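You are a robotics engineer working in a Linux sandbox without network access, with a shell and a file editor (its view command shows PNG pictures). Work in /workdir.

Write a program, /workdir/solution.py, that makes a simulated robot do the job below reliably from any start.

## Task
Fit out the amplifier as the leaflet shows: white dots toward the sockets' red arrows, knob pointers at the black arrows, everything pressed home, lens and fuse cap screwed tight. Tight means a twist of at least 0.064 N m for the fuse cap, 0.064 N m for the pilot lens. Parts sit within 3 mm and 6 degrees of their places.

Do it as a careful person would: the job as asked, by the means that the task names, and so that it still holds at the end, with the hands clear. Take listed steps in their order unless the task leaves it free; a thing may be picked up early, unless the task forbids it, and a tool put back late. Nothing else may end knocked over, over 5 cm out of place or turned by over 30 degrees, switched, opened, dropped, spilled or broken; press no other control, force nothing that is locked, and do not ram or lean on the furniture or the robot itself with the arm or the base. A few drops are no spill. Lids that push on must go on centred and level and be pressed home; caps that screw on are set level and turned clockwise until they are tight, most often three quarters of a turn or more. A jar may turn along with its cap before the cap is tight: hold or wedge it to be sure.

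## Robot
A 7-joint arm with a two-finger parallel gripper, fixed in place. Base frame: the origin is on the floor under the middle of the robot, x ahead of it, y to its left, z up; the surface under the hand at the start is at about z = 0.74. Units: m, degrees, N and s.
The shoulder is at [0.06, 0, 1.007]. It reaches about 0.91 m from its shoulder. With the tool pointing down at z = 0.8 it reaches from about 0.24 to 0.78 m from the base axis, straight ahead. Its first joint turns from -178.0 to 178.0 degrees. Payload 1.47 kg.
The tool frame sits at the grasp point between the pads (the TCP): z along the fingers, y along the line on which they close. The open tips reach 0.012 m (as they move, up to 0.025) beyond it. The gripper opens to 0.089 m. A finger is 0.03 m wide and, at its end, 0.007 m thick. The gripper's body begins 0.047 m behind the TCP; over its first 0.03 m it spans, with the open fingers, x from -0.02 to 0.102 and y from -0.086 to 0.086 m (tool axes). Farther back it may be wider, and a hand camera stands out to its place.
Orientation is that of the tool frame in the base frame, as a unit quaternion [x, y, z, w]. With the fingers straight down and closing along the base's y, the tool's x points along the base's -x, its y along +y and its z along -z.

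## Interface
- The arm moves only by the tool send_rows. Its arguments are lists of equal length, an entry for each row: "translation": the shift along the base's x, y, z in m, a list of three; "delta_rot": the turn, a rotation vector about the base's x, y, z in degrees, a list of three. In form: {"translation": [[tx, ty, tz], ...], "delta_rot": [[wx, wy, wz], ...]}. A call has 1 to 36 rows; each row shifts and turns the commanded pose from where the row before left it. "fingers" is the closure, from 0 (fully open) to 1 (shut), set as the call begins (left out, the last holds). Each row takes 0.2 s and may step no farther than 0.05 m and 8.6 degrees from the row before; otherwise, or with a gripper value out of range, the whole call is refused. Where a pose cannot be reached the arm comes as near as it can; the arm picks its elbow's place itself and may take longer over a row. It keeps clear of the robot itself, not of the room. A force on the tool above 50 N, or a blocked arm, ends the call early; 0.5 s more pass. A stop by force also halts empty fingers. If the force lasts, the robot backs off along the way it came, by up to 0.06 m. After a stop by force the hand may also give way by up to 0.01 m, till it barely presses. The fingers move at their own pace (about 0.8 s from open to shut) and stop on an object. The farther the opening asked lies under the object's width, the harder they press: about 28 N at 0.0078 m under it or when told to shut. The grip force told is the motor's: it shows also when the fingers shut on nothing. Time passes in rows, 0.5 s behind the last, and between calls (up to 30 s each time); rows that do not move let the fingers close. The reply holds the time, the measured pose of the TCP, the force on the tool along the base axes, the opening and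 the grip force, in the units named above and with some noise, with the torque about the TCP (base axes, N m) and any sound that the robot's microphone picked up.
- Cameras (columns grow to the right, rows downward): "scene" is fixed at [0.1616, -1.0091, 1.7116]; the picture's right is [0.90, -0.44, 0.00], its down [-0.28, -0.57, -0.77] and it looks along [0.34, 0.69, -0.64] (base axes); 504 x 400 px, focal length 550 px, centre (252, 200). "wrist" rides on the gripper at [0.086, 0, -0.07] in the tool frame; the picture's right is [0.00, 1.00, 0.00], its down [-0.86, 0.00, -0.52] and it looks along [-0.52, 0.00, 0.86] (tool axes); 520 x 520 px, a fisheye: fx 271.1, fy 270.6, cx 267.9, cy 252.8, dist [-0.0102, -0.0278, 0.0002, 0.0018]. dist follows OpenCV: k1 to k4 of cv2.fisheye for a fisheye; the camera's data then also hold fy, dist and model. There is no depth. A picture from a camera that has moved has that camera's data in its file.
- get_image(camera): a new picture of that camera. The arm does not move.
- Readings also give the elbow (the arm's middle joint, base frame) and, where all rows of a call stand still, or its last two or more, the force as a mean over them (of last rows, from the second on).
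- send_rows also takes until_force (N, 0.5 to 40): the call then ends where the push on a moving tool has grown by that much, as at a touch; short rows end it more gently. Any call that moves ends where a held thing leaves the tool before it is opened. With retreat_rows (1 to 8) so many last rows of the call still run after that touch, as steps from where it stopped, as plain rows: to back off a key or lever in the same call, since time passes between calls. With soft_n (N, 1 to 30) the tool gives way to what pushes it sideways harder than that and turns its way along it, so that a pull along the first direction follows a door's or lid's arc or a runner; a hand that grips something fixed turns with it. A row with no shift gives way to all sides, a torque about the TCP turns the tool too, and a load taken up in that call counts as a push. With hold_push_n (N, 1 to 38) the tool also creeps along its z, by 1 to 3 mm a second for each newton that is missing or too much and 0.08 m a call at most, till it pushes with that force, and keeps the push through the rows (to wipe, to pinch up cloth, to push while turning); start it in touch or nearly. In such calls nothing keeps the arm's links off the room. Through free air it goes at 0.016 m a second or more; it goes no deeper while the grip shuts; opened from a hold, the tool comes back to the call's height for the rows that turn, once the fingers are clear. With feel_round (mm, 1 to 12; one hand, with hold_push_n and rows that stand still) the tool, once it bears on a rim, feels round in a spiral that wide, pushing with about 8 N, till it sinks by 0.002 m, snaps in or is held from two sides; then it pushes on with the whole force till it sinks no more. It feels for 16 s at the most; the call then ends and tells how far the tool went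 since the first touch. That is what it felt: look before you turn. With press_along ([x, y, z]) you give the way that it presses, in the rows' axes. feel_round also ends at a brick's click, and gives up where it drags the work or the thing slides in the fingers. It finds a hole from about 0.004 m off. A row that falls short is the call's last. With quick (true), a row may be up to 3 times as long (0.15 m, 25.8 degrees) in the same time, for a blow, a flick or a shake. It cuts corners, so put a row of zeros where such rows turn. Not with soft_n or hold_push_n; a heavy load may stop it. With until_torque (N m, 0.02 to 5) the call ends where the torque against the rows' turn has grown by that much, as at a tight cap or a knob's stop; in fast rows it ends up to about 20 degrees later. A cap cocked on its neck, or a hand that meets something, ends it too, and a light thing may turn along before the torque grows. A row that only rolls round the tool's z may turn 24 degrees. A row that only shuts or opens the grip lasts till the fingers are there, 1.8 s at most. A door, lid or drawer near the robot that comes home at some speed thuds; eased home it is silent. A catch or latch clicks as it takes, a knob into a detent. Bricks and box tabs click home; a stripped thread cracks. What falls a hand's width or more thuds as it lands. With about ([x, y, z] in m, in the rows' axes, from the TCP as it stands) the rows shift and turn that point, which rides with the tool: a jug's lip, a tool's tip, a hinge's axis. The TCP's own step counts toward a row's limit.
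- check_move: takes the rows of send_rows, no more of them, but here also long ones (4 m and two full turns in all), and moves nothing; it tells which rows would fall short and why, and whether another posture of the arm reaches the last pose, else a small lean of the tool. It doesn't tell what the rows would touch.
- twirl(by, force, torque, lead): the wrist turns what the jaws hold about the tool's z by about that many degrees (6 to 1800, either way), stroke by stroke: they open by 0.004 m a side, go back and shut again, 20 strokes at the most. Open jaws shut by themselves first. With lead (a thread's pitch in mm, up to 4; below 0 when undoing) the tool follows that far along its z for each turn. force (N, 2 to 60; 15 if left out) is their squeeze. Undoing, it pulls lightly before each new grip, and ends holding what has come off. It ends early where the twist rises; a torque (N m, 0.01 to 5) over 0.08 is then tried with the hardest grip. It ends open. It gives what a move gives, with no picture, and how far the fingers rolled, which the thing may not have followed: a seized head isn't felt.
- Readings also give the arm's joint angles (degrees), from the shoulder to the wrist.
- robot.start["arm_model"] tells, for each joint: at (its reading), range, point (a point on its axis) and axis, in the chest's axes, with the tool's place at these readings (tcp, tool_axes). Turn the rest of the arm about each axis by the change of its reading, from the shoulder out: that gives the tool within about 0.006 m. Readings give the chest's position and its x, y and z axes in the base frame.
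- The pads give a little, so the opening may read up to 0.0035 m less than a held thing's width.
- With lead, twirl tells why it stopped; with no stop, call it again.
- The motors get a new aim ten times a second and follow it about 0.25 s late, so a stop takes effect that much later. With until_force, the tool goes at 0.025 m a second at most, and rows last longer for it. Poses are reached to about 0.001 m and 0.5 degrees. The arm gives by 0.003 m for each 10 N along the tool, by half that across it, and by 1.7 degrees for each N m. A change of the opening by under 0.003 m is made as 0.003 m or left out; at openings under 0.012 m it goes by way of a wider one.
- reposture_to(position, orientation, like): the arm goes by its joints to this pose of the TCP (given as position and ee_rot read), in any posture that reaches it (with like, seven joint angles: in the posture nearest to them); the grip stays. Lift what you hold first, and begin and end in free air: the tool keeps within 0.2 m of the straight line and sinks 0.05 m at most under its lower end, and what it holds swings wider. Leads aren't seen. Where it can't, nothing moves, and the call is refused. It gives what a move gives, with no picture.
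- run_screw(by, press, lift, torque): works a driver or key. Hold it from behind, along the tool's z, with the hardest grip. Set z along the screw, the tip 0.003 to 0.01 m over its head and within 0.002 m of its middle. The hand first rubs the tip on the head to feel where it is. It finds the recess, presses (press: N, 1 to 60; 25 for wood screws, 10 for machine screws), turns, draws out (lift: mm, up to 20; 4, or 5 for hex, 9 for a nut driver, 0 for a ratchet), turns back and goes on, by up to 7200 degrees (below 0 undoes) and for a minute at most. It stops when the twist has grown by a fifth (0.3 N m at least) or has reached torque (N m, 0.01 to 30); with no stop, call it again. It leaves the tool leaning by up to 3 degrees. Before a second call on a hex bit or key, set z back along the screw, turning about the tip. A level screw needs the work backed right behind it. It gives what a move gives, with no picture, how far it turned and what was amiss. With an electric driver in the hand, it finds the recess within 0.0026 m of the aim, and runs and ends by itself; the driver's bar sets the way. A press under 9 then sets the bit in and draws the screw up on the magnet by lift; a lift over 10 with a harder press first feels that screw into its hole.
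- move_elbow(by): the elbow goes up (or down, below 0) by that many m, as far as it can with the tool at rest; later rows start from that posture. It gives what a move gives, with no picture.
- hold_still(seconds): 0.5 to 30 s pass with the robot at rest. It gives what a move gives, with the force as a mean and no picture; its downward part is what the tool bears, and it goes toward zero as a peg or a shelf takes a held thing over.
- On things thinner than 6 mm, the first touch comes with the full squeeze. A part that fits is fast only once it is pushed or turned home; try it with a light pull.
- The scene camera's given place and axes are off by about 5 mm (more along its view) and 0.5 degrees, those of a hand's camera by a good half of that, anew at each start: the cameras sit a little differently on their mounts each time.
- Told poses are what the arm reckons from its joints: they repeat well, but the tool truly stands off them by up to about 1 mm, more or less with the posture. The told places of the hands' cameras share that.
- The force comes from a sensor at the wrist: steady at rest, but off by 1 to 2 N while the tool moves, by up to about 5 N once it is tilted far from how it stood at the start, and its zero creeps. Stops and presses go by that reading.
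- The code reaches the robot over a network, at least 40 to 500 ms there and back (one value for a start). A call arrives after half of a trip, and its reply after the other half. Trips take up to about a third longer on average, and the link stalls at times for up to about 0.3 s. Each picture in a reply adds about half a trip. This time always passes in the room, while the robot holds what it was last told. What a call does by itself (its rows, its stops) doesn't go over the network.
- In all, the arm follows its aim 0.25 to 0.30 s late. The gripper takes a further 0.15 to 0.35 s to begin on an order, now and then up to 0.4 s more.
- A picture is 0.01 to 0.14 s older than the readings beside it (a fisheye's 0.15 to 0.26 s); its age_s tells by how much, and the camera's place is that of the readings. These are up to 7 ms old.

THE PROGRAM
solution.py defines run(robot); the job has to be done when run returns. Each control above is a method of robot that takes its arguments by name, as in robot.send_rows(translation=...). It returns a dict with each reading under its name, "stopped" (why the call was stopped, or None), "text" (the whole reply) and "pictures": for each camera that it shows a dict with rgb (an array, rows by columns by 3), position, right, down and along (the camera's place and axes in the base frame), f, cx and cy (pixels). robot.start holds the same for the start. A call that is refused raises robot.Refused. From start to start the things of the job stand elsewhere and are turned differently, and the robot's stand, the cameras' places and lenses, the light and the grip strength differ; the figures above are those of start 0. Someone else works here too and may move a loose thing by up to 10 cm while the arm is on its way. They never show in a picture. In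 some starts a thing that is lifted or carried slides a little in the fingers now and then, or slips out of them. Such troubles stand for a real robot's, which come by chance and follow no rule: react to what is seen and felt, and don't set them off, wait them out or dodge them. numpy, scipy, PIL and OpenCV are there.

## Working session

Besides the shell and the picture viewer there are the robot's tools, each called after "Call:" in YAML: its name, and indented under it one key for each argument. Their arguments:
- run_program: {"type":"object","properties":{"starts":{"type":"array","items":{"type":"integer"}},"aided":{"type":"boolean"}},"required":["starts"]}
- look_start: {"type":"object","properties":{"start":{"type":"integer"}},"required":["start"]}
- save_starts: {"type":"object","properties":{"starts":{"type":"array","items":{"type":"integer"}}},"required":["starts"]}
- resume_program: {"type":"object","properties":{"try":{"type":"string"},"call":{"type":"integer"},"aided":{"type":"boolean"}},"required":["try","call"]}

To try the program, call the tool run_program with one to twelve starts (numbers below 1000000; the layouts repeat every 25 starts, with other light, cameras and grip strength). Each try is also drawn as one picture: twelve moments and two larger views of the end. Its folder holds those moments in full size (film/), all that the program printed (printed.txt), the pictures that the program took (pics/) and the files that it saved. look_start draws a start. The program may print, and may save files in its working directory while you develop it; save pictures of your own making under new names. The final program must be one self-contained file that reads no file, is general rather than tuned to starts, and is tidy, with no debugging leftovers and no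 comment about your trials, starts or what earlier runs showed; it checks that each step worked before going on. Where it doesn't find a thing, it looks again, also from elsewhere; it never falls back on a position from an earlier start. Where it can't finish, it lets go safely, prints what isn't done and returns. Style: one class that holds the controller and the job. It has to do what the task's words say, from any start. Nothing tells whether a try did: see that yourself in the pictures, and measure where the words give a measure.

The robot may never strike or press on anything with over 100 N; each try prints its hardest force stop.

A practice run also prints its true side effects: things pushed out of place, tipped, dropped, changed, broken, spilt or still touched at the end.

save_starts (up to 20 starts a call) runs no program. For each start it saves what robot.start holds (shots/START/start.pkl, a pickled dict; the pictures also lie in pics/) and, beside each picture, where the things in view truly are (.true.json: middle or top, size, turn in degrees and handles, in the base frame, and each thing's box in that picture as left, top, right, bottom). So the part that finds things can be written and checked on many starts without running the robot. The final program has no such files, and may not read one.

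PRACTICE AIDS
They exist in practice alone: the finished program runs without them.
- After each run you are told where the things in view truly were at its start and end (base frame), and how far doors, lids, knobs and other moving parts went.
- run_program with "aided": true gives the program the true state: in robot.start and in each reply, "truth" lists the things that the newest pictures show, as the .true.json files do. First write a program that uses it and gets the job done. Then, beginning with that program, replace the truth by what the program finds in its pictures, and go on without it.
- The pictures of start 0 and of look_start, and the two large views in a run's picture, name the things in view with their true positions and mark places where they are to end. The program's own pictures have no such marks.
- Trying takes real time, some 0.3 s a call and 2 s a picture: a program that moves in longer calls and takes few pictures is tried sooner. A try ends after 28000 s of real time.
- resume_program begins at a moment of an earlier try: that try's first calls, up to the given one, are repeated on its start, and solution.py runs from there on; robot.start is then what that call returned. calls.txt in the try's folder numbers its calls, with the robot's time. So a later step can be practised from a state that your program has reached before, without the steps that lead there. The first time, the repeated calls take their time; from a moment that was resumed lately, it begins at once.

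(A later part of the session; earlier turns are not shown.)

```bash
cd /workdir && cat src/30_control.py
```

```text
class AmplifierJob:
    """The controller and the job.

    A part has a kind and a pose (at; None while it is lost), and remembers the nudges, holds and doubts spent on it.
    A hop takes a part from one pose to another in one hold. A view is a picture with its camera's data.
    Whatever goes wrong raises a RuntimeError; the step in hand is then tried anew.
    """

    def __init__(self, robot):
        self.robot = robot
        self.troubles = (RuntimeError, ValueError, robot.Refused)
        self.reading = robot.start
        self.shoulder = 1000 * np.array(robot.start["chest position"]) + [60, 0, 0]
        self.aim = self.tool()  # the commanded pose
        self.opening = self.width()
        self.mount = invert(self.tool()) @ self.camera_pose(robot.start["pictures"]["wrist"])
        self.eye = np.eye(4)  # the correction to the hand camera's told pose
        self.white = np.full(3, 180.0)  # the table's colour in this light
        self.bench = self.amp = None  # the kit's frame for the board, and for the chassis, which stands loose on it
        self.bare = np.zeros((0, 3))  # free places on the table
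        self.parts = [SimpleNamespace(kind=kind, at=None, last=None, quality=0.0, fitted=False,
                                      nudges=[], failed=[], doubts=[]) for kind in KINDS for _ in range(kind.count)]
        self.hop = self.held = self.in_hand = self.held_width = None
        self.load = np.zeros((0, 4))  # balls in the tool frame that cover the held part
        self.heard = set()

    # ------------------------------------------------------------------------------ readings and moves

    def tool(self):
        return pose(1000 * np.array(self.reading["position"]), Rotation.from_quat(self.reading["ee_rot"]).as_matrix())

    def joints(self):
        return np.array(self.reading["joint angles"], float)

    def width(self):
        return 1000 * self.reading["grip_width"]

    def note(self, reading):
        """Keeps a reply and the sounds in it; tells whether its call was stopped on the way."""
        self.reading = reading
        for line in reading["text"].splitlines():
            if line.startswith("heard"):
                self.heard.update(sound for sound in ("snap", "pop") if sound in line)
        return bool(reading["stopped"])

    def rest(self, seconds=0.5):
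        self.note(self.robot.hold_still(seconds=seconds))
        return np.array(self.reading["force"])

    def move(self, goal, step=20.0, still=0, **options):
        """Goes straight to the goal; tells whether the call was stopped on the way."""
        shift = (goal - self.aim)[:3, 3]
        rotation = Rotation.from_matrix(goal[:3, :3] @ self.aim[:3, :3].T).as_rotvec(degrees=True)
        count = int(np.clip(np.ceil(max(np.linalg.norm(shift) / step, np.linalg.norm(rotation) / 6)), 1, 36 - still))
        shares = np.minimum(np.arange(1, count + still + 1) / count, 1)
        path = pose(self.aim[:3, 3] + np.outer(shares, shift), turn(rotation, shares)[:, :3, :3] @ self.aim[:3, :3])
        return self.follow(path, **options)

    def follow(self, path, **options):
        """Goes through a list of poses, one to a row; tells whether the call was stopped on the way."""
        shifts, turns, aim = [], [], self.aim
        for goal in path:
            shifts.append(np.round((goal - aim)[:3, 3], 1))
            turns.append(np.round(Rotation.from_matrix(goal[:3, :3] @ aim[:3, :3].T).as_rotvec(degrees=True), 1))
            aim = pose(aim[:3, 3] + shifts[-1], turn(turns[-1])[:3, :3] @ aim[:3, :3])
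        stopped = self.note(self.robot.send_rows(
            translation=np.round(np.array(shifts) / 1000, 4).tolist(), delta_rot=np.array(turns).tolist(), **options))
        self.aim = self.tool() if stopped or "hold_push_n" in options else aim
        return stopped

    def shift(self, by, **options):
        return self.move(pose(by) @ self.aim, **options)

    def grip(self, opening):
        opening = float(np.clip(opening, 0, 89))
        self.move(self.aim, fingers=1 - opening / 89)
        self.opening = max(opening, min(self.width(), 89))

    # ------------------------------------------------------------------------------ planning

    def part_solids(self, *without):
        return [solid for part in self.parts if part.at is not None and not any(part is other for other in without)
                for solid in placed(part.at, part.kind.solids)]

    def solids(self, *without):
        """Everything that the arm could hit."""
        fixed = placed(self.bench, GROUND + HOLDERS + SURROUNDINGS) + placed(self.amp, CHASSIS + FITTINGS)
        return fixed + self.part_solids(*without)

    def arm_gap(self, joints, solids, limit=20.0):
        centres, radii = arm_balls(forward(self.shoulder, joints)[1])
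        return np.minimum((distance(centres, solids, limit + radii.max()) - radii).min(-1), limit)

    def postures(self, tools, solids):
        """For each tool pose the handiest posture that keeps the arm clear, and how unhandy it is."""
        joints, which = inverse(self.shoulder, tools)
        best, effort = np.zeros((len(tools), 7)), np.full(len(tools), np.inf)
        if len(joints):
            slack = np.minimum(joints - JOINT_LOW, JOINT_HIGH - joints)
            cost = (np.abs(joints - self.joints()).max(1) / 300 + (joints[:, 4] / 100) ** 2 + (joints[:, 5] < 0)
                    + np.maximum(1 - slack / 15, 0).sum(1) + np.maximum(1 - np.abs(joints[:, 5]) / 35, 0) * 2)
            cost[self.arm_gap(joints, solids) < 3] = np.inf
            order = np.argsort(-cost)
            best[which[order]], effort[which[order]] = joints[order], cost[order]
        return best, effort

    def path_gap(self, start, end, solids):
        steps = np.linspace(start, end, int(np.abs(end - start).max() / 1.5) + 3)
        balls = np.vstack([hand_balls(self.opening), self.load])
        return np.minimum(clearance(forward(self.shoulder, steps)[0], balls, solids), self.arm_gap(steps, solids))

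    def exits(self, joints):
        """Ways up from a posture, by the upper arm or first with the tool alone: a forfeit and the postures."""
        tool, rise = forward(self.shoulder, joints)[0], np.eye(7)[1]
        ways = [(0, [])] + [(lift, [joints - lift * rise]) for lift in (5, 10, 16, 24, 36)]
        for other in inverse(self.shoulder, np.array([pose(70 * Z) @ tool, tool @ pose(-70 * Z)]))[0]:
            if np.abs(other - joints).max() < 35:
                ways += [(20, [other])] + [(25 + lift, [other, other - lift * rise]) for lift in (10, 24)]
        return ways

    def route(self, goal, solids):
        """Postures that lead to the goal clear of the solids, low ones before high ones; None if there are none."""
        start, best, arrivals = self.joints(), (-np.inf, None), self.exits(goal)
        needed = min(12.0, *(self.path_gap(end, end, solids)[0] - 0.5 for end in (start, goal)))
        ways = [(max(a, b) + 0.3 * (a + b), up + down[::-1] + [goal])
                for a, up in self.exits(start) for b, down in arrivals]
        for _, stops in sorted(ways, key=lambda way: way[0]):
            gaps = np.concatenate([self.path_gap(a, b, solids) for a, b in zip([start] + stops, stops)])
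            wanted = np.minimum(19.0, needed + np.minimum(np.arange(len(gaps)), np.arange(len(gaps))[::-1]))
            margin = (gaps - wanted).min()
            if margin >= 0:
                return stops
            if margin > best[0] and gaps.min() > min(needed, 2.0):
                best = margin, stops
        return best[1]

    def swing(self, goal, depth=0):
        """One move by the joints, in halves where it would stray from the straight line; tells whether it was made."""
        start = self.joints()
        path = forward(self.shoulder, np.linspace(start, goal, 15))[0]
        points = path[:, :3, 3]
        direct = (np.linalg.norm(points - np.linspace(points[0], points[-1], 15), axis=1).max() < 120
                  and points[:, 2].min() > points[[0, -1], 2].min() - 30)
        if direct or depth > 2:
            try:
                stopped = self.note(self.robot.reposture_to(
                    position=(points[-1] / 1000).tolist(), like=goal.tolist(),
                    orientation=Rotation.from_matrix(path[-1, :3, :3]).as_quat().tolist()))
            except self.robot.Refused:
                if depth > 2:
                    return False
            else:
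                self.aim = self.tool() if stopped else path[-1]
                if stopped:
                    raise RuntimeError(f"a move was stopped: {self.reading['stopped']}")
                return True
        return self.swing((start + goal) / 2, depth + 1) and self.swing(goal, depth + 1)

    def travel(self, goal, solids):
        """Goes to a posture; where it finds no way, it lifts the hand and tries again."""
        for _ in range(3):
            stops = self.route(goal, solids)
            if stops and all(self.swing(stop) for stop in stops):
                return
            self.shift(45 * Z, step=5, until_force=10)
        raise RuntimeError("no clear way for the arm")
```

```bash
cd /workdir && cat src/40_camera.py src/55_marks.py
```

```text
    # ------------------------------------------------------------------------------ cameras

    @staticmethod
    def camera_pose(picture):
        axes = Rotation.from_matrix(np.transpose([picture["right"], picture["down"], picture["along"]]))
        return pose(1000 * np.array(picture["position"]), axes.as_matrix())

    def make_view(self, picture):
        """A picture with its camera's data, and a mask of the pixels that show the room."""
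        rgb = np.asarray(picture["rgb"], np.float32)
        told, on_hand = self.camera_pose(picture), picture.get("model") == "fisheye"
        view = SimpleNamespace(rgb=rgb, told=told, pose=told @ self.eye if on_hand else told, fx=picture["f"],
                               fy=picture.get("fy", picture["f"]), cx=picture["cx"], cy=picture["cy"],
                               dist=picture["dist"] if on_hand else None, tool=self.tool())
        mask = np.ones(rgb.shape[:2], np.uint8)
        if on_hand:
            dark = cv2.blur(rgb.max(2), (3, 3)) < 6
            labels = cv2.connectedComponents(dark.astype(np.uint8))[1]
            corners = np.isin(labels, labels[[0, 0, -1, -1], [0, -1, 0, -1]]) & dark
            mask[cv2.dilate(corners.astype(np.uint8), np.ones((9, 9))) > 0] = 0
            for side in (-1, 1):
                inner = np.vstack([grid((-16, 16), (0, 8), (0, -20)), grid((-16, 16), (0, 13), (-21, -40))]).T
                for corner in (inner[:, :3], inner[:, 3:], np.transpose(grid((-18, 18), (0, 45), (-40, -90)))):
                    edge = (corner + [0, self.width() / 2 - 1, fingertips(self.width()) + 1]) * [1, side, 1]
                    hull = cv2.convexHull(project(view, apply(view.tool, edge)).astype(np.int32))
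                    cv2.fillConvexPoly(mask, hull, 0)
            mask[int(project(view, apply(view.tool, (20, 0, -45)))[1]) - 4:] = 0
        view.mask = mask.astype(np.float32)
        return view

    def snap(self, camera="wrist"):
        self.rest()
        return self.make_view(self.robot.get_image(camera=camera)["pictures"][camera])

    def look(self, target, reach, solids, sight=-Z, apart_from=(), spin=None, aims=((-0.3, 0, 1),)):
        """Takes a picture of the target from about that far and along about that line of sight.

        The aims are the directions from the camera, in the tool's axes, in which the target may lie.
        """
        choices = grid(np.arange(0, 360, 30), (0, 15, 30, 45), (1, 1.25, 1.6), np.arange(0, 360, 30), range(len(aims)))
        azimuth, slant, extra, roll, aim = (choice[(choices[1] > 0) | (choices[0] == 0)] for choice in choices)
        lines = (along((0, 0, 0), sight) @ turn(Z, azimuth) @ turn(Y, slant))[:, :3, 2]
        eyes = target - (reach * extra)[:, None] * lines
        tools = along(eyes, lines, level(roll)) @ invert(along(self.mount[:3, 3], np.array(aims)[aim.astype(int)]))
        joints, cost = self.postures(tools, solids)
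        cost += slant / 12 + (extra - 1) * 5 + np.maximum(lean(-tools[:, :3, 2]) - 45, 0) / 15 + 0.3 * (aim > 0)
        cost += np.where(clearance(tools, np.vstack([hand_balls(self.opening), self.load]), solids) < 15, np.inf, 0)
        rays = np.linspace(eyes, target - 45 * lines, 14, axis=1)
        cost += 0.4 * np.maximum(15 - distance(rays, solids).min(1), 0)
        for view in apart_from:
            apart = np.degrees(np.arccos(np.clip(lines @ unit(target - view.pose[:3, 3]), -1, 1)))
            cost += np.maximum(32 - apart, 0) / 4
        if spin is not None:
            cost += np.abs(wrap(joints[:, 6] - spin)) / 20
        best = np.argmin(cost)
        if not np.isfinite(cost[best]):
            raise RuntimeError("no place for the camera")
        self.travel(joints[best], solids)
        return self.snap()

    # ------------------------------------------------------------------------------ finding the kit

    @staticmethod
    def match_chassis(view, centre, radius, yaws, step):
        """The best fit of the chassis's top to a view near a place: its score and pose."""
        x, y = plan_view(np.eye(4), 96, 160, step)[..., :2].transpose(2, 0, 1)
        model = np.tile(np.float32([75, 90, 110]), x.shape + (1,))
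        model[(x > PANEL[0]) & (x < PANEL[1]) & (np.abs(y) < PANEL[3])] = 215, 200, 155
        model[(x > 37) & (x < 89) & (np.abs(np.abs(y) - 111) < 35)] = 40, 40, 42
        for sx, sy in SOCKETS:
            model[np.hypot(x - sx, y - sy) < 17] = 190, 185, 172
        model, best = cv2.GaussianBlur(model, (0, 0), 1.0), (-1.0, None)
        for yaw in yaws:
            frame = pose((centre[0], centre[1], 0)) @ turn(Z, yaw)
            pixels = project(view, plan_view(frame @ pose((0, 0, PLATE + 5)), 96 + radius, 160 + radius, step))
            plan = cv2.GaussianBlur(sample(view.rgb, pixels), (0, 0), 0.8)
            seen = cv2.matchTemplate(sample(view.mask, pixels), np.ones(x.shape, np.float32), cv2.TM_CCORR) / x.size
            score = np.where(seen > 0.6, cv2.matchTemplate(plan, model, cv2.TM_CCOEFF_NORMED), 0)
            i, j = np.unravel_index(np.argmax(score), score.shape)
            if score[i, j] > best[0]:
                best = score[i, j], frame @ pose((i * step - radius, j * step - radius, 0))
        return best

    def chassis_edges(self, view, amp, reach):
        """Rim points of the gold panel and the empty sockets, their outward normals and where the view shows them."""
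        x0, x1, y0, y1 = PANEL
        z = PLATE - 0.3
        rim = [(x, y, z, side, 0, 0) for x, side in ((x0, -1), (x1, 1)) for y in np.linspace(y0 + 6, y1 - 6, 40)]
        rim += [(x, y, z, 0, side, 0) for y, side in ((y0, -1), (y1, 1)) for x in np.linspace(x0 + 5, x1 - 5, 12)]
        rim += [(*((x, y, SOCKET_TOP) + 16.35 * out), *out)
                for x, y in SOCKETS for out in level(np.arange(-150.0, 151, 15))]
        rim = np.array(rim)
        points, eye = apply(amp, rim[:, :3]), view.pose[:3, 3]
        pixels = project(view, points)
        tangent = unit(project(view, points + np.cross(Z, rim[:, 3:]) @ amp[:3, :3].T) - pixels)
        normal = tangent[:, ::-1] * [-1, 1]
        offsets = np.arange(-reach - 1, reach + 1.01, 0.25)
        line = pixels[:, None] + offsets[:, None] * normal[:, None]
        profile = sum(sample(view.rgb[..., :2].sum(2), line + k * tangent[:, None]) for k in (-1, 0, 1)) / 6
        fall = cv2.GaussianBlur(profile[:, :-8] - profile[:, 8:], (9, 1), 2.0)
        peak = np.clip(fall.argmax(1), 1, fall.shape[1] - 2)
        a, b, c = (fall[np.arange(len(fall)), peak + k] for k in (-1, 0, 1))
        found = offsets[peak + 4] + 0.125 * (a - c) / np.minimum(a - 2 * b + c, -1e-6)
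        blockers = placed(amp, CHASSIS[1:] + FITTINGS[6:]) + self.part_solids()
        rays = points[:, None] + np.arange(3, 150, 6)[:, None] * unit(eye - points)[:, None]
        good = ((b > 12) & (b >= a) & (b >= c) & (sample(view.mask, line).min(1) > 0.99)
                & (distance(rays, blockers).min(1) > 2) & (lean(eye - points) < 60))
        return rim[good, :3], normal[good], (pixels + found[:, None] * normal)[good]

    def register(self, views, amp, calibrate=False, height_known=True):
        """Fits the chassis's pose, and if asked the hand camera's mount, to edges in the views."""
        def unpack(v):
            frame = amp @ pose(v[:3] * [1, 1, not height_known]) @ turn(Z, v[3])
            return frame, pose(v[5:8]) @ turn(v[8:]) if calibrate else self.eye

        def misfit(v):
            frame, eye = unpack(v)
            out = []
            for view, (rim, normal, pixels) in zip(views, edges):
                view.pose = view.told @ eye
                out.append(((project(view, apply(frame, rim)) - pixels) * normal).sum(1) + v[4])
            return np.concatenate(out + [v * stiffness])

        stiffness = np.array([0.01, 0.01, 1, 0.01, 1] + [0.3, 0.3, 0.3, 1, 1, 1] * calibrate)
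        v = np.zeros(len(stiffness))
        for reach in (10, 6, 3, 2) if calibrate else (6, 3, 2):
            frame, eye = unpack(v)
            for view in views:
                view.pose = view.told @ eye
            edges = [self.chassis_edges(view, frame, reach) for view in views]
            v = least_squares(misfit, v, loss="cauchy", f_scale=reach / 5).x
        errors = np.abs(misfit(v)[:-len(v)])
        if (errors < 1).sum() < max(30, 0.6 * len(errors)):
            raise RuntimeError("the chassis isn't seen well")
        return unpack(v)

    def find_kit(self):
        """Finds the chassis in the room, then measures it and the hand camera's mount from close by."""
        views = [self.make_view(picture) for picture in self.robot.start["pictures"].values()]
        for attempt in range(4):
            score, frame = max((self.match_chassis(view, (450, 0), 600, np.arange(0, 360, 5), 6) for view in views),
                               key=lambda match: match[0])
            self.bench = self.amp = frame
            try:
                if score > 0.6:
                    return self.measure_kit()
            except RuntimeError:
                pass
            slab = [box(-1500, 1500, -1500, 1500, 600, 1010)]
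            views = [self.look(500 * level(50.0 * (attempt - 1)) + TABLE * Z, 420, slab), self.snap("scene")]
        raise RuntimeError("the amplifier wasn't found")

    def measure_kit(self):
        solids = self.solids() + placed(self.bench, [box(-500, 500, -600, 600, 600, 865)])
        views = [self.look(apply(self.amp, (0, 0, PLATE)), 260, solids)]
        score, frame = self.match_chassis(views[0], self.amp[:2, 3], 48, heading(self.amp[:, 0]) + np.arange(-6, 7), 2)
        if score < 0.7:
            raise RuntimeError("the chassis isn't where it seemed to be")
        self.bench = self.amp = frame
        for y, sight, spin in ((60, (0.4, 0, -1), 140), (-60, (0.4, 0, -1), -140),
                               (-60, (0, 0.4, -1), -70), (60, (0, -0.4, -1), 70)):
            views.append(self.look(apply(frame, (-20, y, PLATE)), 190, solids, frame[:3, :3] @ sight, spin=spin))
        self.bench = self.amp = frame = self.register(views, frame, calibrate=True, height_known=False)[0]
        height = self.press(apply(frame, (15, 15, PLATE)))
        if abs(height) > 5:
            raise RuntimeError("the chassis isn't as high as it seemed to be")
        self.amp, self.eye = self.register(views, pose(height * Z) @ frame, calibrate=True)
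        self.bench = self.amp
        for part in self.parts:
            part.at = self.stand(part.kind)

    def inspect(self, part):
        """Looks at a loose part from two sides and corrects its pose; gives the views, or None if it isn't there."""
        kind = part.kind
        for _ in range(3):
            target, solids, reach = middle(kind, part.at), self.solids(), 140 + kind.height / 2
            aslant = (kind.keyed or kind is FUSE) and lean(part.at[:3, 2]) < 20
            try:
                views = [self.look(target, reach, solids, 0.7 * aslant * unit(target * [1, 1, 0]) - Z)]
                views.append(self.look(target, reach, solids, apart_from=views))
            except RuntimeError:
                return None
            quality, at = self.detect(part, views, target, (15 + kind.height / 2,) * 2)
            if quality < kind.least:
                quality, at = self.detect(part, views, target, (150, 150))
            if quality < kind.least:
                return None
            swapped = kind is KNOB and at[:3, 2] @ part.at[:3, 2] < -0.5
            part.at, part.quality = upturned(kind, at) if swapped else at, quality
            if np.linalg.norm(middle(kind, at) - target) < 40:
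                return views
        return None

    def candidates(self, part):
        """The poses in which a loose part may be found: its last one, then those that surveys show, best first."""
        if part.at is not None:
            yield part.at
        refuted = []
        for stations in SURVEYS:
            part.at = None
            views = self.survey(stations, part)
            for _ in range(5):
                part.at = None
                fits = [self.detect(part, views, apply(self.bench, centre), reach, refuted)
                        for centre, reach in REGIONS]
                quality, at = max(fits, key=lambda fit: fit[0])
                if quality < 0.15:
                    break
                refuted.append(middle(part.kind, at))
                yield at

    def locate(self, part):
        """Finds a loose part and its neighbours from close by; searches the bench if it is gone."""
        for part.at in self.candidates(part):
            views = self.inspect(part)
            if views:
                self.follow_neighbours(part, views)
                return views
        part.at = None
        raise RuntimeError(f"the {part.kind.name} wasn't found")

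    def follow_neighbours(self, part, views):
        for other in self.parts:
            if other is not part and other.at is not None and not other.fitted and other.kind is not FUSE:
                centre = middle(other.kind, other.at)
                reach = 50 + (other.kind.height + part.kind.height) / 2
                if np.linalg.norm(centre - middle(part.kind, part.at)) < reach:
                    quality, at = self.detect(other, views, centre, (40, 40))
                    if quality > other.kind.least and np.linalg.norm(middle(other.kind, at) - centre) < 50:
                        other.at = at

    def dot_in(self, view, part):
        """The heading of a standing valve's white dot, if the view shows it, and the heading that it is seen from."""
        at = along(part.at[:3, 3], part.at[:3, 2], view.pose[:3, 3] - part.at[:3, 3])
        shifts = np.arange(-2.5, 2.51, 0.1)
        scores = self.rate(part.kind.collar, at @ pose(np.outer(shifts, Y)), [self.read(view)], None)
        at = at @ pose(np.average(shifts, weights=np.exp(40 * (scores - scores.max()))) * Y)
        at = along(at[:3, 3], at[:3, 2], view.pose[:3, 3] - at[:3, 3])
        height, angle = np.meshgrid(np.arange(10, 36.1, 0.4), np.arange(-75, 75.1, 1.5), indexing="ij")
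        pixels = project(view, apply(at, 15.5 * level(angle) + height[..., None] * Z))
        band = sample(view.rgb / np.float32(self.white), pixels).min(2)
        y, x = np.mgrid[-11:12, -11:12] * 0.4
        disc, ring = np.hypot(x, y) < 2.2, (np.hypot(x, y) > 3.7) & (np.hypot(x, y) < 4.6)
        inner = cv2.erode(band, disc.astype(np.uint8))
        outer = cv2.filter2D(band, -1, np.float32(ring / ring.sum()))
        contrast = (inner - outer) / (outer + 0.15) * (np.abs(height - part.kind.dot) < 4) * (np.abs(angle) < 58)
        i, j = np.unravel_index(contrast.argmax(), contrast.shape)
        facing = heading(at[:3, 0])
        if contrast[i, j] < 0.25:
            return None, facing
        near = np.hypot(height - height[i, j], (angle - angle[i, j]) * 0.27) < 4.2
        weight = np.clip(band - (inner[i, j] + outer[i, j]) / 2, 0, inner[i, j] - outer[i, j]) * near
        return facing + np.average(angle, weights=weight), facing

    def look_for_dot(self, part, side):
        """Looks at a standing valve from a heading, and gives what dot_in does."""
        target = apply(part.at, part.kind.dot * Z) + 15 * level(side)
        return self.dot_in(self.look(target, 150, self.solids(), -level(side) - 1.1 * Z, aims=WIDE_AIMS), part)

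    def find_dot(self, part):
        """Looks round a standing valve and turns its pose so that x points to its dot; tells whether that was seen."""
        foot, headings, seen, sightings = part.at[:3, 3], np.arange(0, 360, 10), [], []
        side = heading(self.shoulder - foot)
        for _ in range(7):
            dot, facing = self.look_for_dot(part, side)
            if dot is not None:
                sightings.append((abs(wrap(dot - facing)), dot))
                if abs(wrap(dot - facing)) < 28 or abs(wrap(dot - side)) < 8:
                    break
            seen += [facing, side]
            unseen = np.abs(wrap(headings[:, None] - np.array(seen))).min(1)
            side = dot if dot is not None else headings[np.minimum(unseen, 90).argmax()]
        if sightings:
            part.at = along(foot, part.at[:3, 2], level(min(sightings)[1]))
        return bool(sightings)

    def end_is_closed(self, end):
        """Looks at an end of a shield, given as a pose with z outward, for the lid with its small hole."""
        view = self.look(end[:3, 3], 150, self.solids(), -end[:3, 2] - 0.8 * Z, aims=WIDE_AIMS)
        x, y = grid(np.arange(-5, 5.1, 0.5), np.arange(-5, 5.1, 0.5))
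        circles = np.array([2.4, 4.5, 7.2, 9.5])[:, None, None] * level(np.arange(0.0, 360, 15))
        circles = circles + np.stack([x, y, 0 * x], -1)[:, None, None]
        logs = np.log(sample(view.rgb, project(view, apply(end, circles))) + 10)
        core, inner, outer, face = np.moveaxis(logs @ TO_COLOUR.T * [1, 3, 3], 1, 0)
        step = np.percentile(((outer - inner) * unit((outer - inner).mean(1, keepdims=True))).sum(2), 20, axis=1)
        ratio = (step / (np.linalg.norm([inner - core, face - outer], axis=3).sum(0).mean(1) + 0.04)).max()
        return ratio > 0.6

    def find_open_end(self, shield):
        """Turns a shield's pose so that its foot is the open end."""
        ends = [shield.at @ pose(SHIELD.height * Z), shield.at @ turn(X, 180)]
        outlook = [distance(apply(end, 30 * Z)[None] + 20 * Z, self.solids(shield))[0]
                   + 30 * end[:3, 2] @ (3 * Z + unit((self.shoulder - end[:3, 3]) * [1, 1, 0])) for end in ends]
        which = np.argmax(outlook)
        if self.end_is_closed(ends[which]) == bool(which):
            shield.at = upturned(SHIELD, shield.at)

    @staticmethod
    def pointer_in(view, at):
        """The heading of the dark line on a standing knob, if the view shows it."""
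        top, grey = apply(at, KNOB.height * Z), view.rgb.sum(2)
        along_line, across = np.arange(3, 8.6, 0.25), np.arange(-2.4, 2.41, 0.1)
        strip = along_line[:, None, None] * X + across[:, None] * Y
        frames = pose(top) @ turn(Z, np.arange(0, 360, 5))
        shades = sample(grey, project(view, apply(frames, strip.reshape(-1, 3)))).reshape(len(frames), *strip.shape[:2])
        light = np.median(shades)
        best = shades[..., np.abs(across) < 1].mean((1, 2)).argmin()
        if shades[best].min(1).mean() > 0.8 * light:
            return None
        frame = frames[best]
        for _ in range(3):
            shade = sample(grey, project(view, apply(frame, strip)))
            dark = np.maximum(0.8 * np.percentile(shade, 75, axis=1) + 0.2 * shade.min(1) - shade.T, 0)
            slope, offset = np.polyfit(along_line, across @ dark / (dark.sum(0) + 1e-6), 1)
            frame = frame @ pose(offset * Y) @ turn(Z, np.degrees(np.arctan(slope)))
        return heading(frame[:3, 0])

    def find_pointer(self, knob, views):
        """Turns the pose of a standing knob so that x is its pointer; with no pointer on top it stands on its head."""
        at = pose(middle(KNOB, knob.at) - KNOB.height / 2 * Z)
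        pointers = [level(angle) for angle in (self.pointer_in(view, at) for view in views) if angle is not None]
        knob.at = along(at[:3, 3], Z, sum(pointers)) if pointers else upturned(KNOB, at)

    def check_chassis(self):
        """Measures the chassis's place anew, since it stands loose."""
        view = self.look(apply(self.amp, (-55, 0, PLATE)), 215, self.solids())
        try:
            amp = self.register([view], self.amp)[0]
        except RuntimeError:
            yaws = heading(self.amp[:, 0]) + np.arange(-20, 21, 2)
            rough = self.match_chassis(view, self.amp[:2, 3], 120, yaws, 2)[1]
            amp = self.register([view], pose(self.amp[2, 3] * Z) @ rough)[0]
        amp[2, 3] = self.amp[2, 3]
        for part in self.parts:
            if part.fitted:
                part.at = amp @ invert(self.amp) @ part.at
        self.amp = amp
```

```bash
cd /workdir && cat src/50_see.py
```

```text
    # ------------------------------------------------------------------------------ finding parts

    def read(self, view):
        """Adds to a view how much each pixel speaks for each material, its edges, and how far it sees freely."""
        if hasattr(view, "votes"):
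            return view
        ground = self.backdrop(view)
        smooth = cv2.GaussianBlur(view.rgb, (0, 0), 0.6)
        near = (view.depth > 0) & (view.depth < (2000 if view.dist is None else 500))
        table, board = ground == 0, ground == 1
        for pixels, tint in ((board & near, (0.61, 0.51, 0.43)), (table & near, 1)):
            if pixels.sum() > 4000:
                tints = smooth[pixels][::5]
                brightness = tints.sum(1)
                low, high = np.percentile(brightness, (45, 80))
                self.white = tints[(brightness >= low) & (brightness <= high)].mean(0) / tint
        colour = cv2.transform(np.log(smooth / np.float32(self.white) / 1.04 + 0.04), TO_COLOUR)
        likely = likelihoods(colour, board & near, (smooth.max(2) > 250) & (smooth.min(2) > 200))
        view.bare = np.float32(table & (likely["table"] > 20))

        # On the plain table, faint edges and anything with much shading may be those of polished metal.
        contrast = colour * np.float32([1, 2.5, 2.5])
        dx, dy = (cv2.Sobel(contrast, cv2.CV_32F, *order, scale=0.125) for order in ((1, 0), (0, 1)))
        gain = cv2.blur(np.float32(1 + 1.65 * table), (3, 3))
        view.slopes = np.dstack([(dx * dx).sum(2), 2 * (dx * dy).sum(2), (dy * dy).sum(2), gain])
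        shading = np.hypot(*(cv2.GaussianBlur(slope[..., 0], (0, 0), 1.2) for slope in (dx, dy)))
        dull = 1 - table * (1 - 1 / (1 + (cv2.GaussianBlur(shading, (0, 0), 2) / 0.018) ** 4))

        behind = np.zeros(ground.shape, np.float32)
        for index, (_, _, names) in enumerate(BACKDROPS):
            region = cv2.dilate((ground == index).astype(np.uint8), np.ones((5, 5)))
            behind = np.maximum(behind, region * np.max([likely[name] for name in names], 0))
        view.votes = np.float32([
            likely[name] / (likely[name] + behind * (dull if name == "metal" else 1) + 5 * (name != "any")) - 0.3
            for name in MATERIALS])
        unknown = ground == len(BACKDROPS)  # against an unknown backdrop only the vivid colours tell anything
        view.votes[:3, unknown], view.votes[3:, unknown] = np.maximum(view.votes[:3, unknown], 0), 0
        return view

    def backdrop(self, view):
        """Adds to a view how far each pixel sees into the empty kit; tells which of the backdrops it shows there."""
        groups = [placed(self.amp if on_chassis else self.bench, solids) for on_chassis, solids, _ in BACKDROPS]
        groups.append(placed(self.bench, SURROUNDINGS))
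        view.rays = pixel_rays(view, 2)
        depth, which = cast(view.pose[:3, 3], view.rays, [solid for solids in groups for solid in solids])
        group = np.repeat([*range(len(groups)), len(BACKDROPS)], [len(solids) for solids in groups] + [1])[which]
        view.free = view.depth = enlarge(depth, view) * view.mask
        return enlarge(group.astype(np.uint8), view)

    def hide(self, views, part):
        """Keeps the pixels that show other parts from counting for this one, unless it is well in front of them."""
        solids = self.part_solids(part)
        for view in views:
            depth = cast(view.pose[:3, 3], self.read(view).rays, solids)[0]
            view.free = np.minimum(view.depth, enlarge(depth, view) - 28)

    @staticmethod
    def evidence(kind, poses, view):
        """How much a view speaks for each pose of a part, and how much it could at best."""
        eye = view.pose[:3, 3]
        if kind.round:
            poses = along(poses[:, :3, 3], poses[:, :3, 2], eye - middle(kind, poses))
        sight = unit(np.einsum("nij,ni->nj", poses[:, :3, :3], eye - middle(kind, poses)))

        def locate(points):
            world = apply(poses, points).astype(np.float32)
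            pixels = project(view, world)
            return pixels, sample(view.free, pixels) > np.linalg.norm(world - eye, axis=-1) - 8

        spots, edges = kind.spots, kind.edges
        pixels, seen = locate(spots[:, :3])
        weight = spots[:, 6] * np.where(spots[:, 3:6].any(1), np.maximum(sight @ spots[:, 3:6].T, 0), 1)
        if kind is GUARD:
            ray = apply(invert(poses), eye)[:, None] - spots[:, :3]
            cross = spots[:, :2] + ray[..., :2] * ((100 - spots[:, 2]) / np.maximum(ray[..., 2], 1e-3))[..., None]
            weight *= (spots[:, 2] > 99) | (np.abs(cross) > (68, 22)).any(-1)
        pixels[..., 1] += spots[:, 7] * view.votes.shape[1]
        score = (seen * weight * sample(view.votes.reshape(-1, view.votes.shape[2]), pixels)).sum(1)
        shown = (seen * weight).sum(1) / (weight.sum(1) + 1e-6)

        pixels, seen = locate(edges[:, :3])
        tangent = project(view, apply(poses, edges[:, :3] + edges[:, 3:6])) - pixels
        facing = np.clip(5 * np.maximum(sight @ edges[:, 6:9].T, sight @ edges[:, 9:12].T), 0, 1)
        length = 4 * facing * edges[:, 12] * np.sqrt(np.maximum(1 - (sight @ edges[:, 3:6].T) ** 2, 0))
        tx, ty = np.moveaxis(unit(tangent), -1, 0)
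        slopes = sample(view.slopes, pixels)
        across = np.sqrt(np.maximum(slopes[..., 0] * ty * ty - slopes[..., 1] * tx * ty + slopes[..., 2] * tx * tx, 0))
        if kind.name == "shield":
            across *= slopes[..., 3]
        score += (seen * length * (across / (across + 0.08) - 0.25)).sum(1)
        return score, (0.7 * weight.sum(1) + 0.5 * length.sum(1)) * (0.25 + 0.75 * shown)

    def rate(self, kind, poses, views, support):
        """The evidence for poses of a part, less a forfeit where it would float or sink into its support."""
        score, upright = np.zeros(len(poses)), (lean(poses[:, :3, 2]) < 30) & (kind.standing is not None)
        for looks, which in ((kind.standing, upright), (kind, ~upright)):
            if which.any():
                found, possible = np.sum([self.evidence(looks, poses[which], view) for view in views], 0)
                score[which] = found / (possible + 1)
        score -= upright * (0.1 + lean(poses[:, :3, 2]) / 100)
        if support:
            resting = along(poses[:, :3, 3], poses[:, :3, 2], -Z) if kind.round else poses
            gaps = distance(apply(resting, kind.skin), support, 5.0)
            upper = kind.skin[:, 2] > kind.height / 2
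            low, high = gaps[:, ~upper].min(1), gaps[:, upper].min(1)
            forfeit = (6 * np.maximum(-gaps.min(1) - 0.7, 0)
                       + 2 * np.abs(np.minimum(low, high)) + 0.5 * np.abs(np.maximum(low, high)))
            score -= forfeit / 250
            if kind.round:
                centre = middle(kind, poses)
                raised = centre[:, 2] - self.ground(centre) - kind.radius
                stands = lean(poses[:, :3, 2]) < 20
                if kind.keyed:
                    stands &= np.linalg.norm(poses[:, None, :3, 3] - self.seats(), axis=2).min(1) < 25
                score -= 0.008 * np.clip(raised - 4, 0, 20) * ~stands
        return score

    def refine(self, kind, at, views, support, spread, rounds=12):
        """Improves a pose by random search; the spread is that of shifts along and turns about its own axes."""
        rng, half = np.random.default_rng(0), pose(kind.height / 2 * Z)
        mean, root, best = np.zeros(6), np.diag(np.asarray(spread, float)), (-np.inf, at)
        for _ in range(rounds):
            noise = rng.standard_normal((24, 6))
            steps = mean + np.vstack([noise, -noise, np.zeros(6)]) @ root.T
            poses = at @ half @ pose(steps[:, :3]) @ turn(steps[:, 3:]) @ invert(half)
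            scores = self.rate(kind, poses, views, support)
            order = np.argsort(-scores)[:10]
            if scores[order[0]] > best[0]:
                best = scores[order[0]], poses[order[0]]
            offsets = steps[order] - mean
            values, vectors = np.linalg.eigh(0.3 * root @ root.T + 0.06 * offsets.T @ offsets)
            mean, root = steps[order].mean(0), vectors * np.sqrt(np.maximum(values, 0))
        return best

    def support(self, part):
        """What a part could rest on."""
        fixed = placed(self.bench, GROUND + HOLDERS + BEHIND_LEAFLET) + placed(self.amp, CHASSIS + FITTINGS)
        return fixed + self.part_solids(part)

    def ground(self, points):
        """The height of the table, the board or the chassis under points."""
        kit, amp = apply(invert(self.bench), points), apply(invert(self.amp), points)
        on_board = (np.abs(kit[..., 0] - 40) < 150) & (np.abs(kit[..., 1]) < 350)
        on_amp = (np.abs(amp[..., 0]) < 95) & (np.abs(amp[..., 1]) < 160)
        return self.bench[2, 3] + np.select([on_amp, on_board], [PLATE, BOARD], TABLE)

    def guesses(self, kind, spot):
        """Rough poses of a part whose key colour shows at a spot."""
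        floor = np.array([spot[0], spot[1], self.ground(spot)])
        if kind is GUARD:
            yaw, x, z = grid(np.arange(0, 360, 12), np.arange(-36, 37, 12), (-40, -27, -14))
            lies = turn(X, 90) @ turn(Z, np.array([0, 16, -16, 90])), turn(X, np.array([180]))
            poses = turn(Z, yaw) @ pose(np.stack([x, -z, 0 * x], -1)) @ resting(kind, np.concatenate(lies))[:, None]
            return pose(floor) @ poses.reshape(-1, 4, 4)
        coloured = kind.spots[:, 7] == MATERIALS.index(kind.key)
        key = np.average(kind.spots[coloured, 2], weights=kind.spots[coloured, 6])
        if kind.height > 40:
            slides = (-16, -8, 0, 8, 16) if kind.key in ("blue", "metal") else (0,)
            yaw, tilt, slide = grid(np.arange(0, 360, 12), (90,), slides)
        else:
            tilts = (30, 90) if kind is KNOB else (30, 90, 135, 165)
            yaw, tilt, slide = grid(np.arange(0, 360, 20), tilts, (kind.height / 2 - key,))
        lying = pose(floor + kind.radius * Z) @ turn(Z, yaw) @ turn(Y, tilt) @ pose(-(key + slide)[:, None] * Z)
        x, y = grid((-6, 0, 6), (-6, 0, 6))
        return np.concatenate([lying, pose(floor + np.stack([x, y, 0 * x], -1))])

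    def spots(self, kind, views, centre, reach):
        """Places within reach of the centre where the views show a part's key colour."""
        step = 3
        points = plan_view(pose(centre) @ pose(rot=self.bench[:3, :3]), reach[0], reach[1], step)
        points[..., 2] = self.ground(points) + kind.show
        beside = (points[..., 2] < PLATE - 20 + kind.show) | (max(reach) < 200)
        total, weights, found = 0, 0.05, []
        for view in views:
            pixels, away = project(view, points), view.pose[:3, 3] - points
            span = np.linalg.norm(away, axis=-1)
            weight = (sample(view.free, pixels) > span - 8) * (away[..., 2] / span) ** 6 * (300 / span) ** 2
            votes = view.votes[[MATERIALS.index(kind.key), -1]]
            total, weights = total + weight[..., None] * sample(np.dstack(votes), pixels), weights + weight
        shares = total / weights[..., None]
        blurred = cv2.GaussianBlur(shares, (0, 0), min(kind.radius, 40) / 2.2 / step)
        if kind is SHIELD.standing:
            blurred = cv2.GaussianBlur(shares, (0, 0), 0.8) - 2 * blurred - 0.6
        for strength in cv2.split(blurred):
            peaks = (strength == cv2.dilate(strength, np.ones((7, 7)))) & (strength > -0.2) & (weights > 0.1) & beside
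            found.append(points[peaks][np.argsort(-strength[peaks])])
        return np.vstack([found[0][:6 + 3 * kind.count], found[1][:8 * (kind.height < 40)]])

    def detect(self, part, views, centre, reach, refuted=()):
        """The best pose for a part within reach of the centre, and how well the views bear it out."""
        kind, support, rough = part.kind, self.support(part), []
        self.hide(views, part)
        likely = [at for at in (part.last if part.at is None else part.at, self.stand(kind)) if at is not None
                  and np.abs(apply(invert(pose(centre, self.bench[:3, :3])), middle(kind, at))[:2] / reach).max() < 1]
        if kind.standing:
            likely += [upturned(kind, at) for at in likely]
            likely += [pose(spot - kind.height * Z) for spot in self.spots(kind.standing, views, centre, reach)]
        guesses = [self.guesses(kind, spot) for spot in self.spots(kind, views, centre, reach)]
        for poses in guesses + [at[None] for at in likely]:
            near = self.nearest(views, middle(kind, poses[0]))
            scores = self.rate(kind, poses, near, None) + 0.2 * (len(poses) == 1)
            for _ in range(3):
                index = scores.argmax()
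                rough.append((scores[index], poses[index], near))
                scores[poses[:, :3, 2] @ poses[index, :3, 2] > 0.75] = -9
        over_table = placed(self.bench, [box(*TABLE_TOP, 700, 1000)])
        rough = [(score, at, near) for score, at, near in rough if distance(middle(kind, at)[None], over_table)[0] < 0
                 and all(np.linalg.norm(middle(kind, at) - place) > 35 for place in refuted)]
        rough.sort(key=lambda guess: -guess[0])
        spread = [3, 3, 6 if kind.height > 40 else 3] + [8, 8, 12 * (kind is GUARD)]
        fits = [(*self.refine(kind, at, near, support, spread, 8), near)
                for score, at, near in rough[:12] if score > -1]
        board = placed(self.bench, GROUND[1:])
        fits.sort(key=lambda fit: distance(middle(kind, fit[1])[None], board, 200)[0] / 1200 - fit[0])
        fits = [fit for fit in fits if np.linalg.norm(middle(kind, fit[1]) - middle(kind, fits[0][1])) < 60]
        fits = [self.polish(kind, at, near, support) for _, at, near in fits[:2 if kind.round else 5]]
        return max(fits, key=lambda fit: fit[0], default=(0, None))

    def stand(self, kind):
        """The pose of the guard or the fuse in its stand on the board."""
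        return self.bench @ STANDS[kind.name] if kind.name in STANDS else None

    def seats(self):
        """Where a valve's foot can stand: in the rings on the board and in the sockets."""
        return np.vstack([apply(self.bench, [(x, y, BOARD + 1) for x, y in RINGS]),
                          apply(self.amp, [(x, y, VALVE_FOOT) for x, y in SOCKETS])])

    def polish(self, kind, at, views, support):
        """The best pose near a rough one; a part that seems to stand is taken to stand straight."""
        for size in (5.0, 2.0, 1.0)[kind.round:]:
            score, at = self.refine(kind, at, views, support, size * np.array([1, 1, 1, 3, 3, 3 * (kind is GUARD)]), 14)
        stand = self.stand(kind)
        if stand is not None and np.linalg.norm(middle(kind, at) - middle(kind, stand)) < 12 and lean(at[:3, 2]) < 20:
            return score, stand
        seats = self.seats()
        apart = np.linalg.norm(seats - at[:3, 3], axis=1)
        if kind.keyed and lean(at[:3, 2]) < 30 and apart.min() < 25:
            return score + 0.08, pose(seats[apart.argmin()])  # a standing valve shows less of its colour
        on_head = kind in (SHIELD, KNOB, CAP) and lean(at[:3, 2]) > 140
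        if on_head or (kind.round and lean(at[:3, 2]) < 40):
            foot = middle(kind, at) * [1, 1, 0]
            foot[2] = self.ground(foot) + kind.keyed
            plumb = along(foot, Z, at[:3, 0])
            plumb = upturned(kind, plumb) if on_head else plumb
            plumb_score, plumb = self.refine(kind, plumb, views, support, [1.5, 1.5, 0, 0, 0, 0])
            foot[:2] = plumb[:2, 3]
            rim = self.ground(foot + (kind.radius - 2) * level(np.arange(0.0, 360, 30)))
            allowance = 0.2 if self.on_open_ground(kind, foot, support) else 0.07
            if plumb_score > score - allowance and rim.max() < foot[2] + 1:
                return plumb_score, plumb
        return score, at

    @staticmethod
    def on_open_ground(kind, foot, support):
        """Tells whether a part that stands there has nothing but level ground round its foot."""
        ring = foot + (kind.radius + 3) * level(np.arange(0.0, 360, 30))
        return np.abs(distance(ring + 3 * Z, support) - 3).max() < 0.5

    @staticmethod
    def nearest(views, point):
        """The views that show a point best."""
        def merit(view):
            away = view.pose[:3, 3] - point
            span = np.linalg.norm(away)
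            ring = point + 20 * level(np.arange(0.0, 360, 60)) + 10 * Z
            return (sample(view.depth, project(view, ring)) > span - 45).mean() * away[2] / span ** 2
        ranked = sorted(views, key=merit, reverse=True)
        return [view for view in ranked[:3] if merit(view) >= 0.25 * merit(ranked[0])]

    def survey(self, stations, sought=None):
        """Looks over the bench and takes stock of what lies there, but for the sought part; gives the views."""
        solids, views = self.solids() + placed(self.bench, [box(-500, 500, -600, 600, 600, 855)]), []
        for x, y in stations:
            try:
                views.append(self.look(apply(self.bench, (x, y, BOARD)), 310, solids))
            except RuntimeError:
                continue
        if len(views) < 4:
            raise RuntimeError("the bench can't be looked over")
        self.take_stock(views, sought)
        return views

    def check_rings(self, views, loose):
        """Finds the valves that stand in the rings on the board."""
        self.hide(views, None)
        for x, y in RINGS:
            at = self.bench @ pose((x, y, BOARD + 1))
            near = self.nearest(views, at[:3, 3])
            rated = [(self.refine(kind, at, near, None, (1, 1, 0, 0, 0, 0), 4)[0], kind)
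                     for kind in KINDS if kind.keyed]
            quality, kind = max(rated, key=lambda pair: pair[0])
            for part in [part for part in loose if part.kind is kind and part.at is None and quality > 0.56][:1]:
                part.at, part.quality = at, quality

    def take_stock(self, views, sought=None):
        """The fuse is too small for these views; it is looked for in its stand from close by."""
        loose = [part for part in self.parts if not part.fitted and part.kind is not FUSE and part is not sought]
        for part in loose:
            part.at, part.last = None, part.at
        self.check_rings(views, loose)
        for (centre, reach), least in zip(REGIONS, (0.25, 0.4)):
            for part in loose:
                if part.at is None:
                    quality, at = self.detect(part, views, apply(self.bench, centre), reach)
                    part.at, part.quality = at if quality > least else None, quality
        x0, x1, y0, _ = TABLE_TOP
        x, y = grid(np.arange(x0 + 110, x1 - 100, 30), np.arange(y0 + 110, 520, 30))
        spots = apply(self.bench, np.stack([x, y, TABLE + 0 * x], -1))
        discs = spots[:, None] + np.vstack([radius * level(np.arange(0.0, 360, 15)) for radius in (15, 30, 45, 60)])
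        bare = np.max([sample(view.bare * view.mask, project(view, discs)) for view in views], 0)
        self.bare = spots[bare.mean(1) > 0.97]
```

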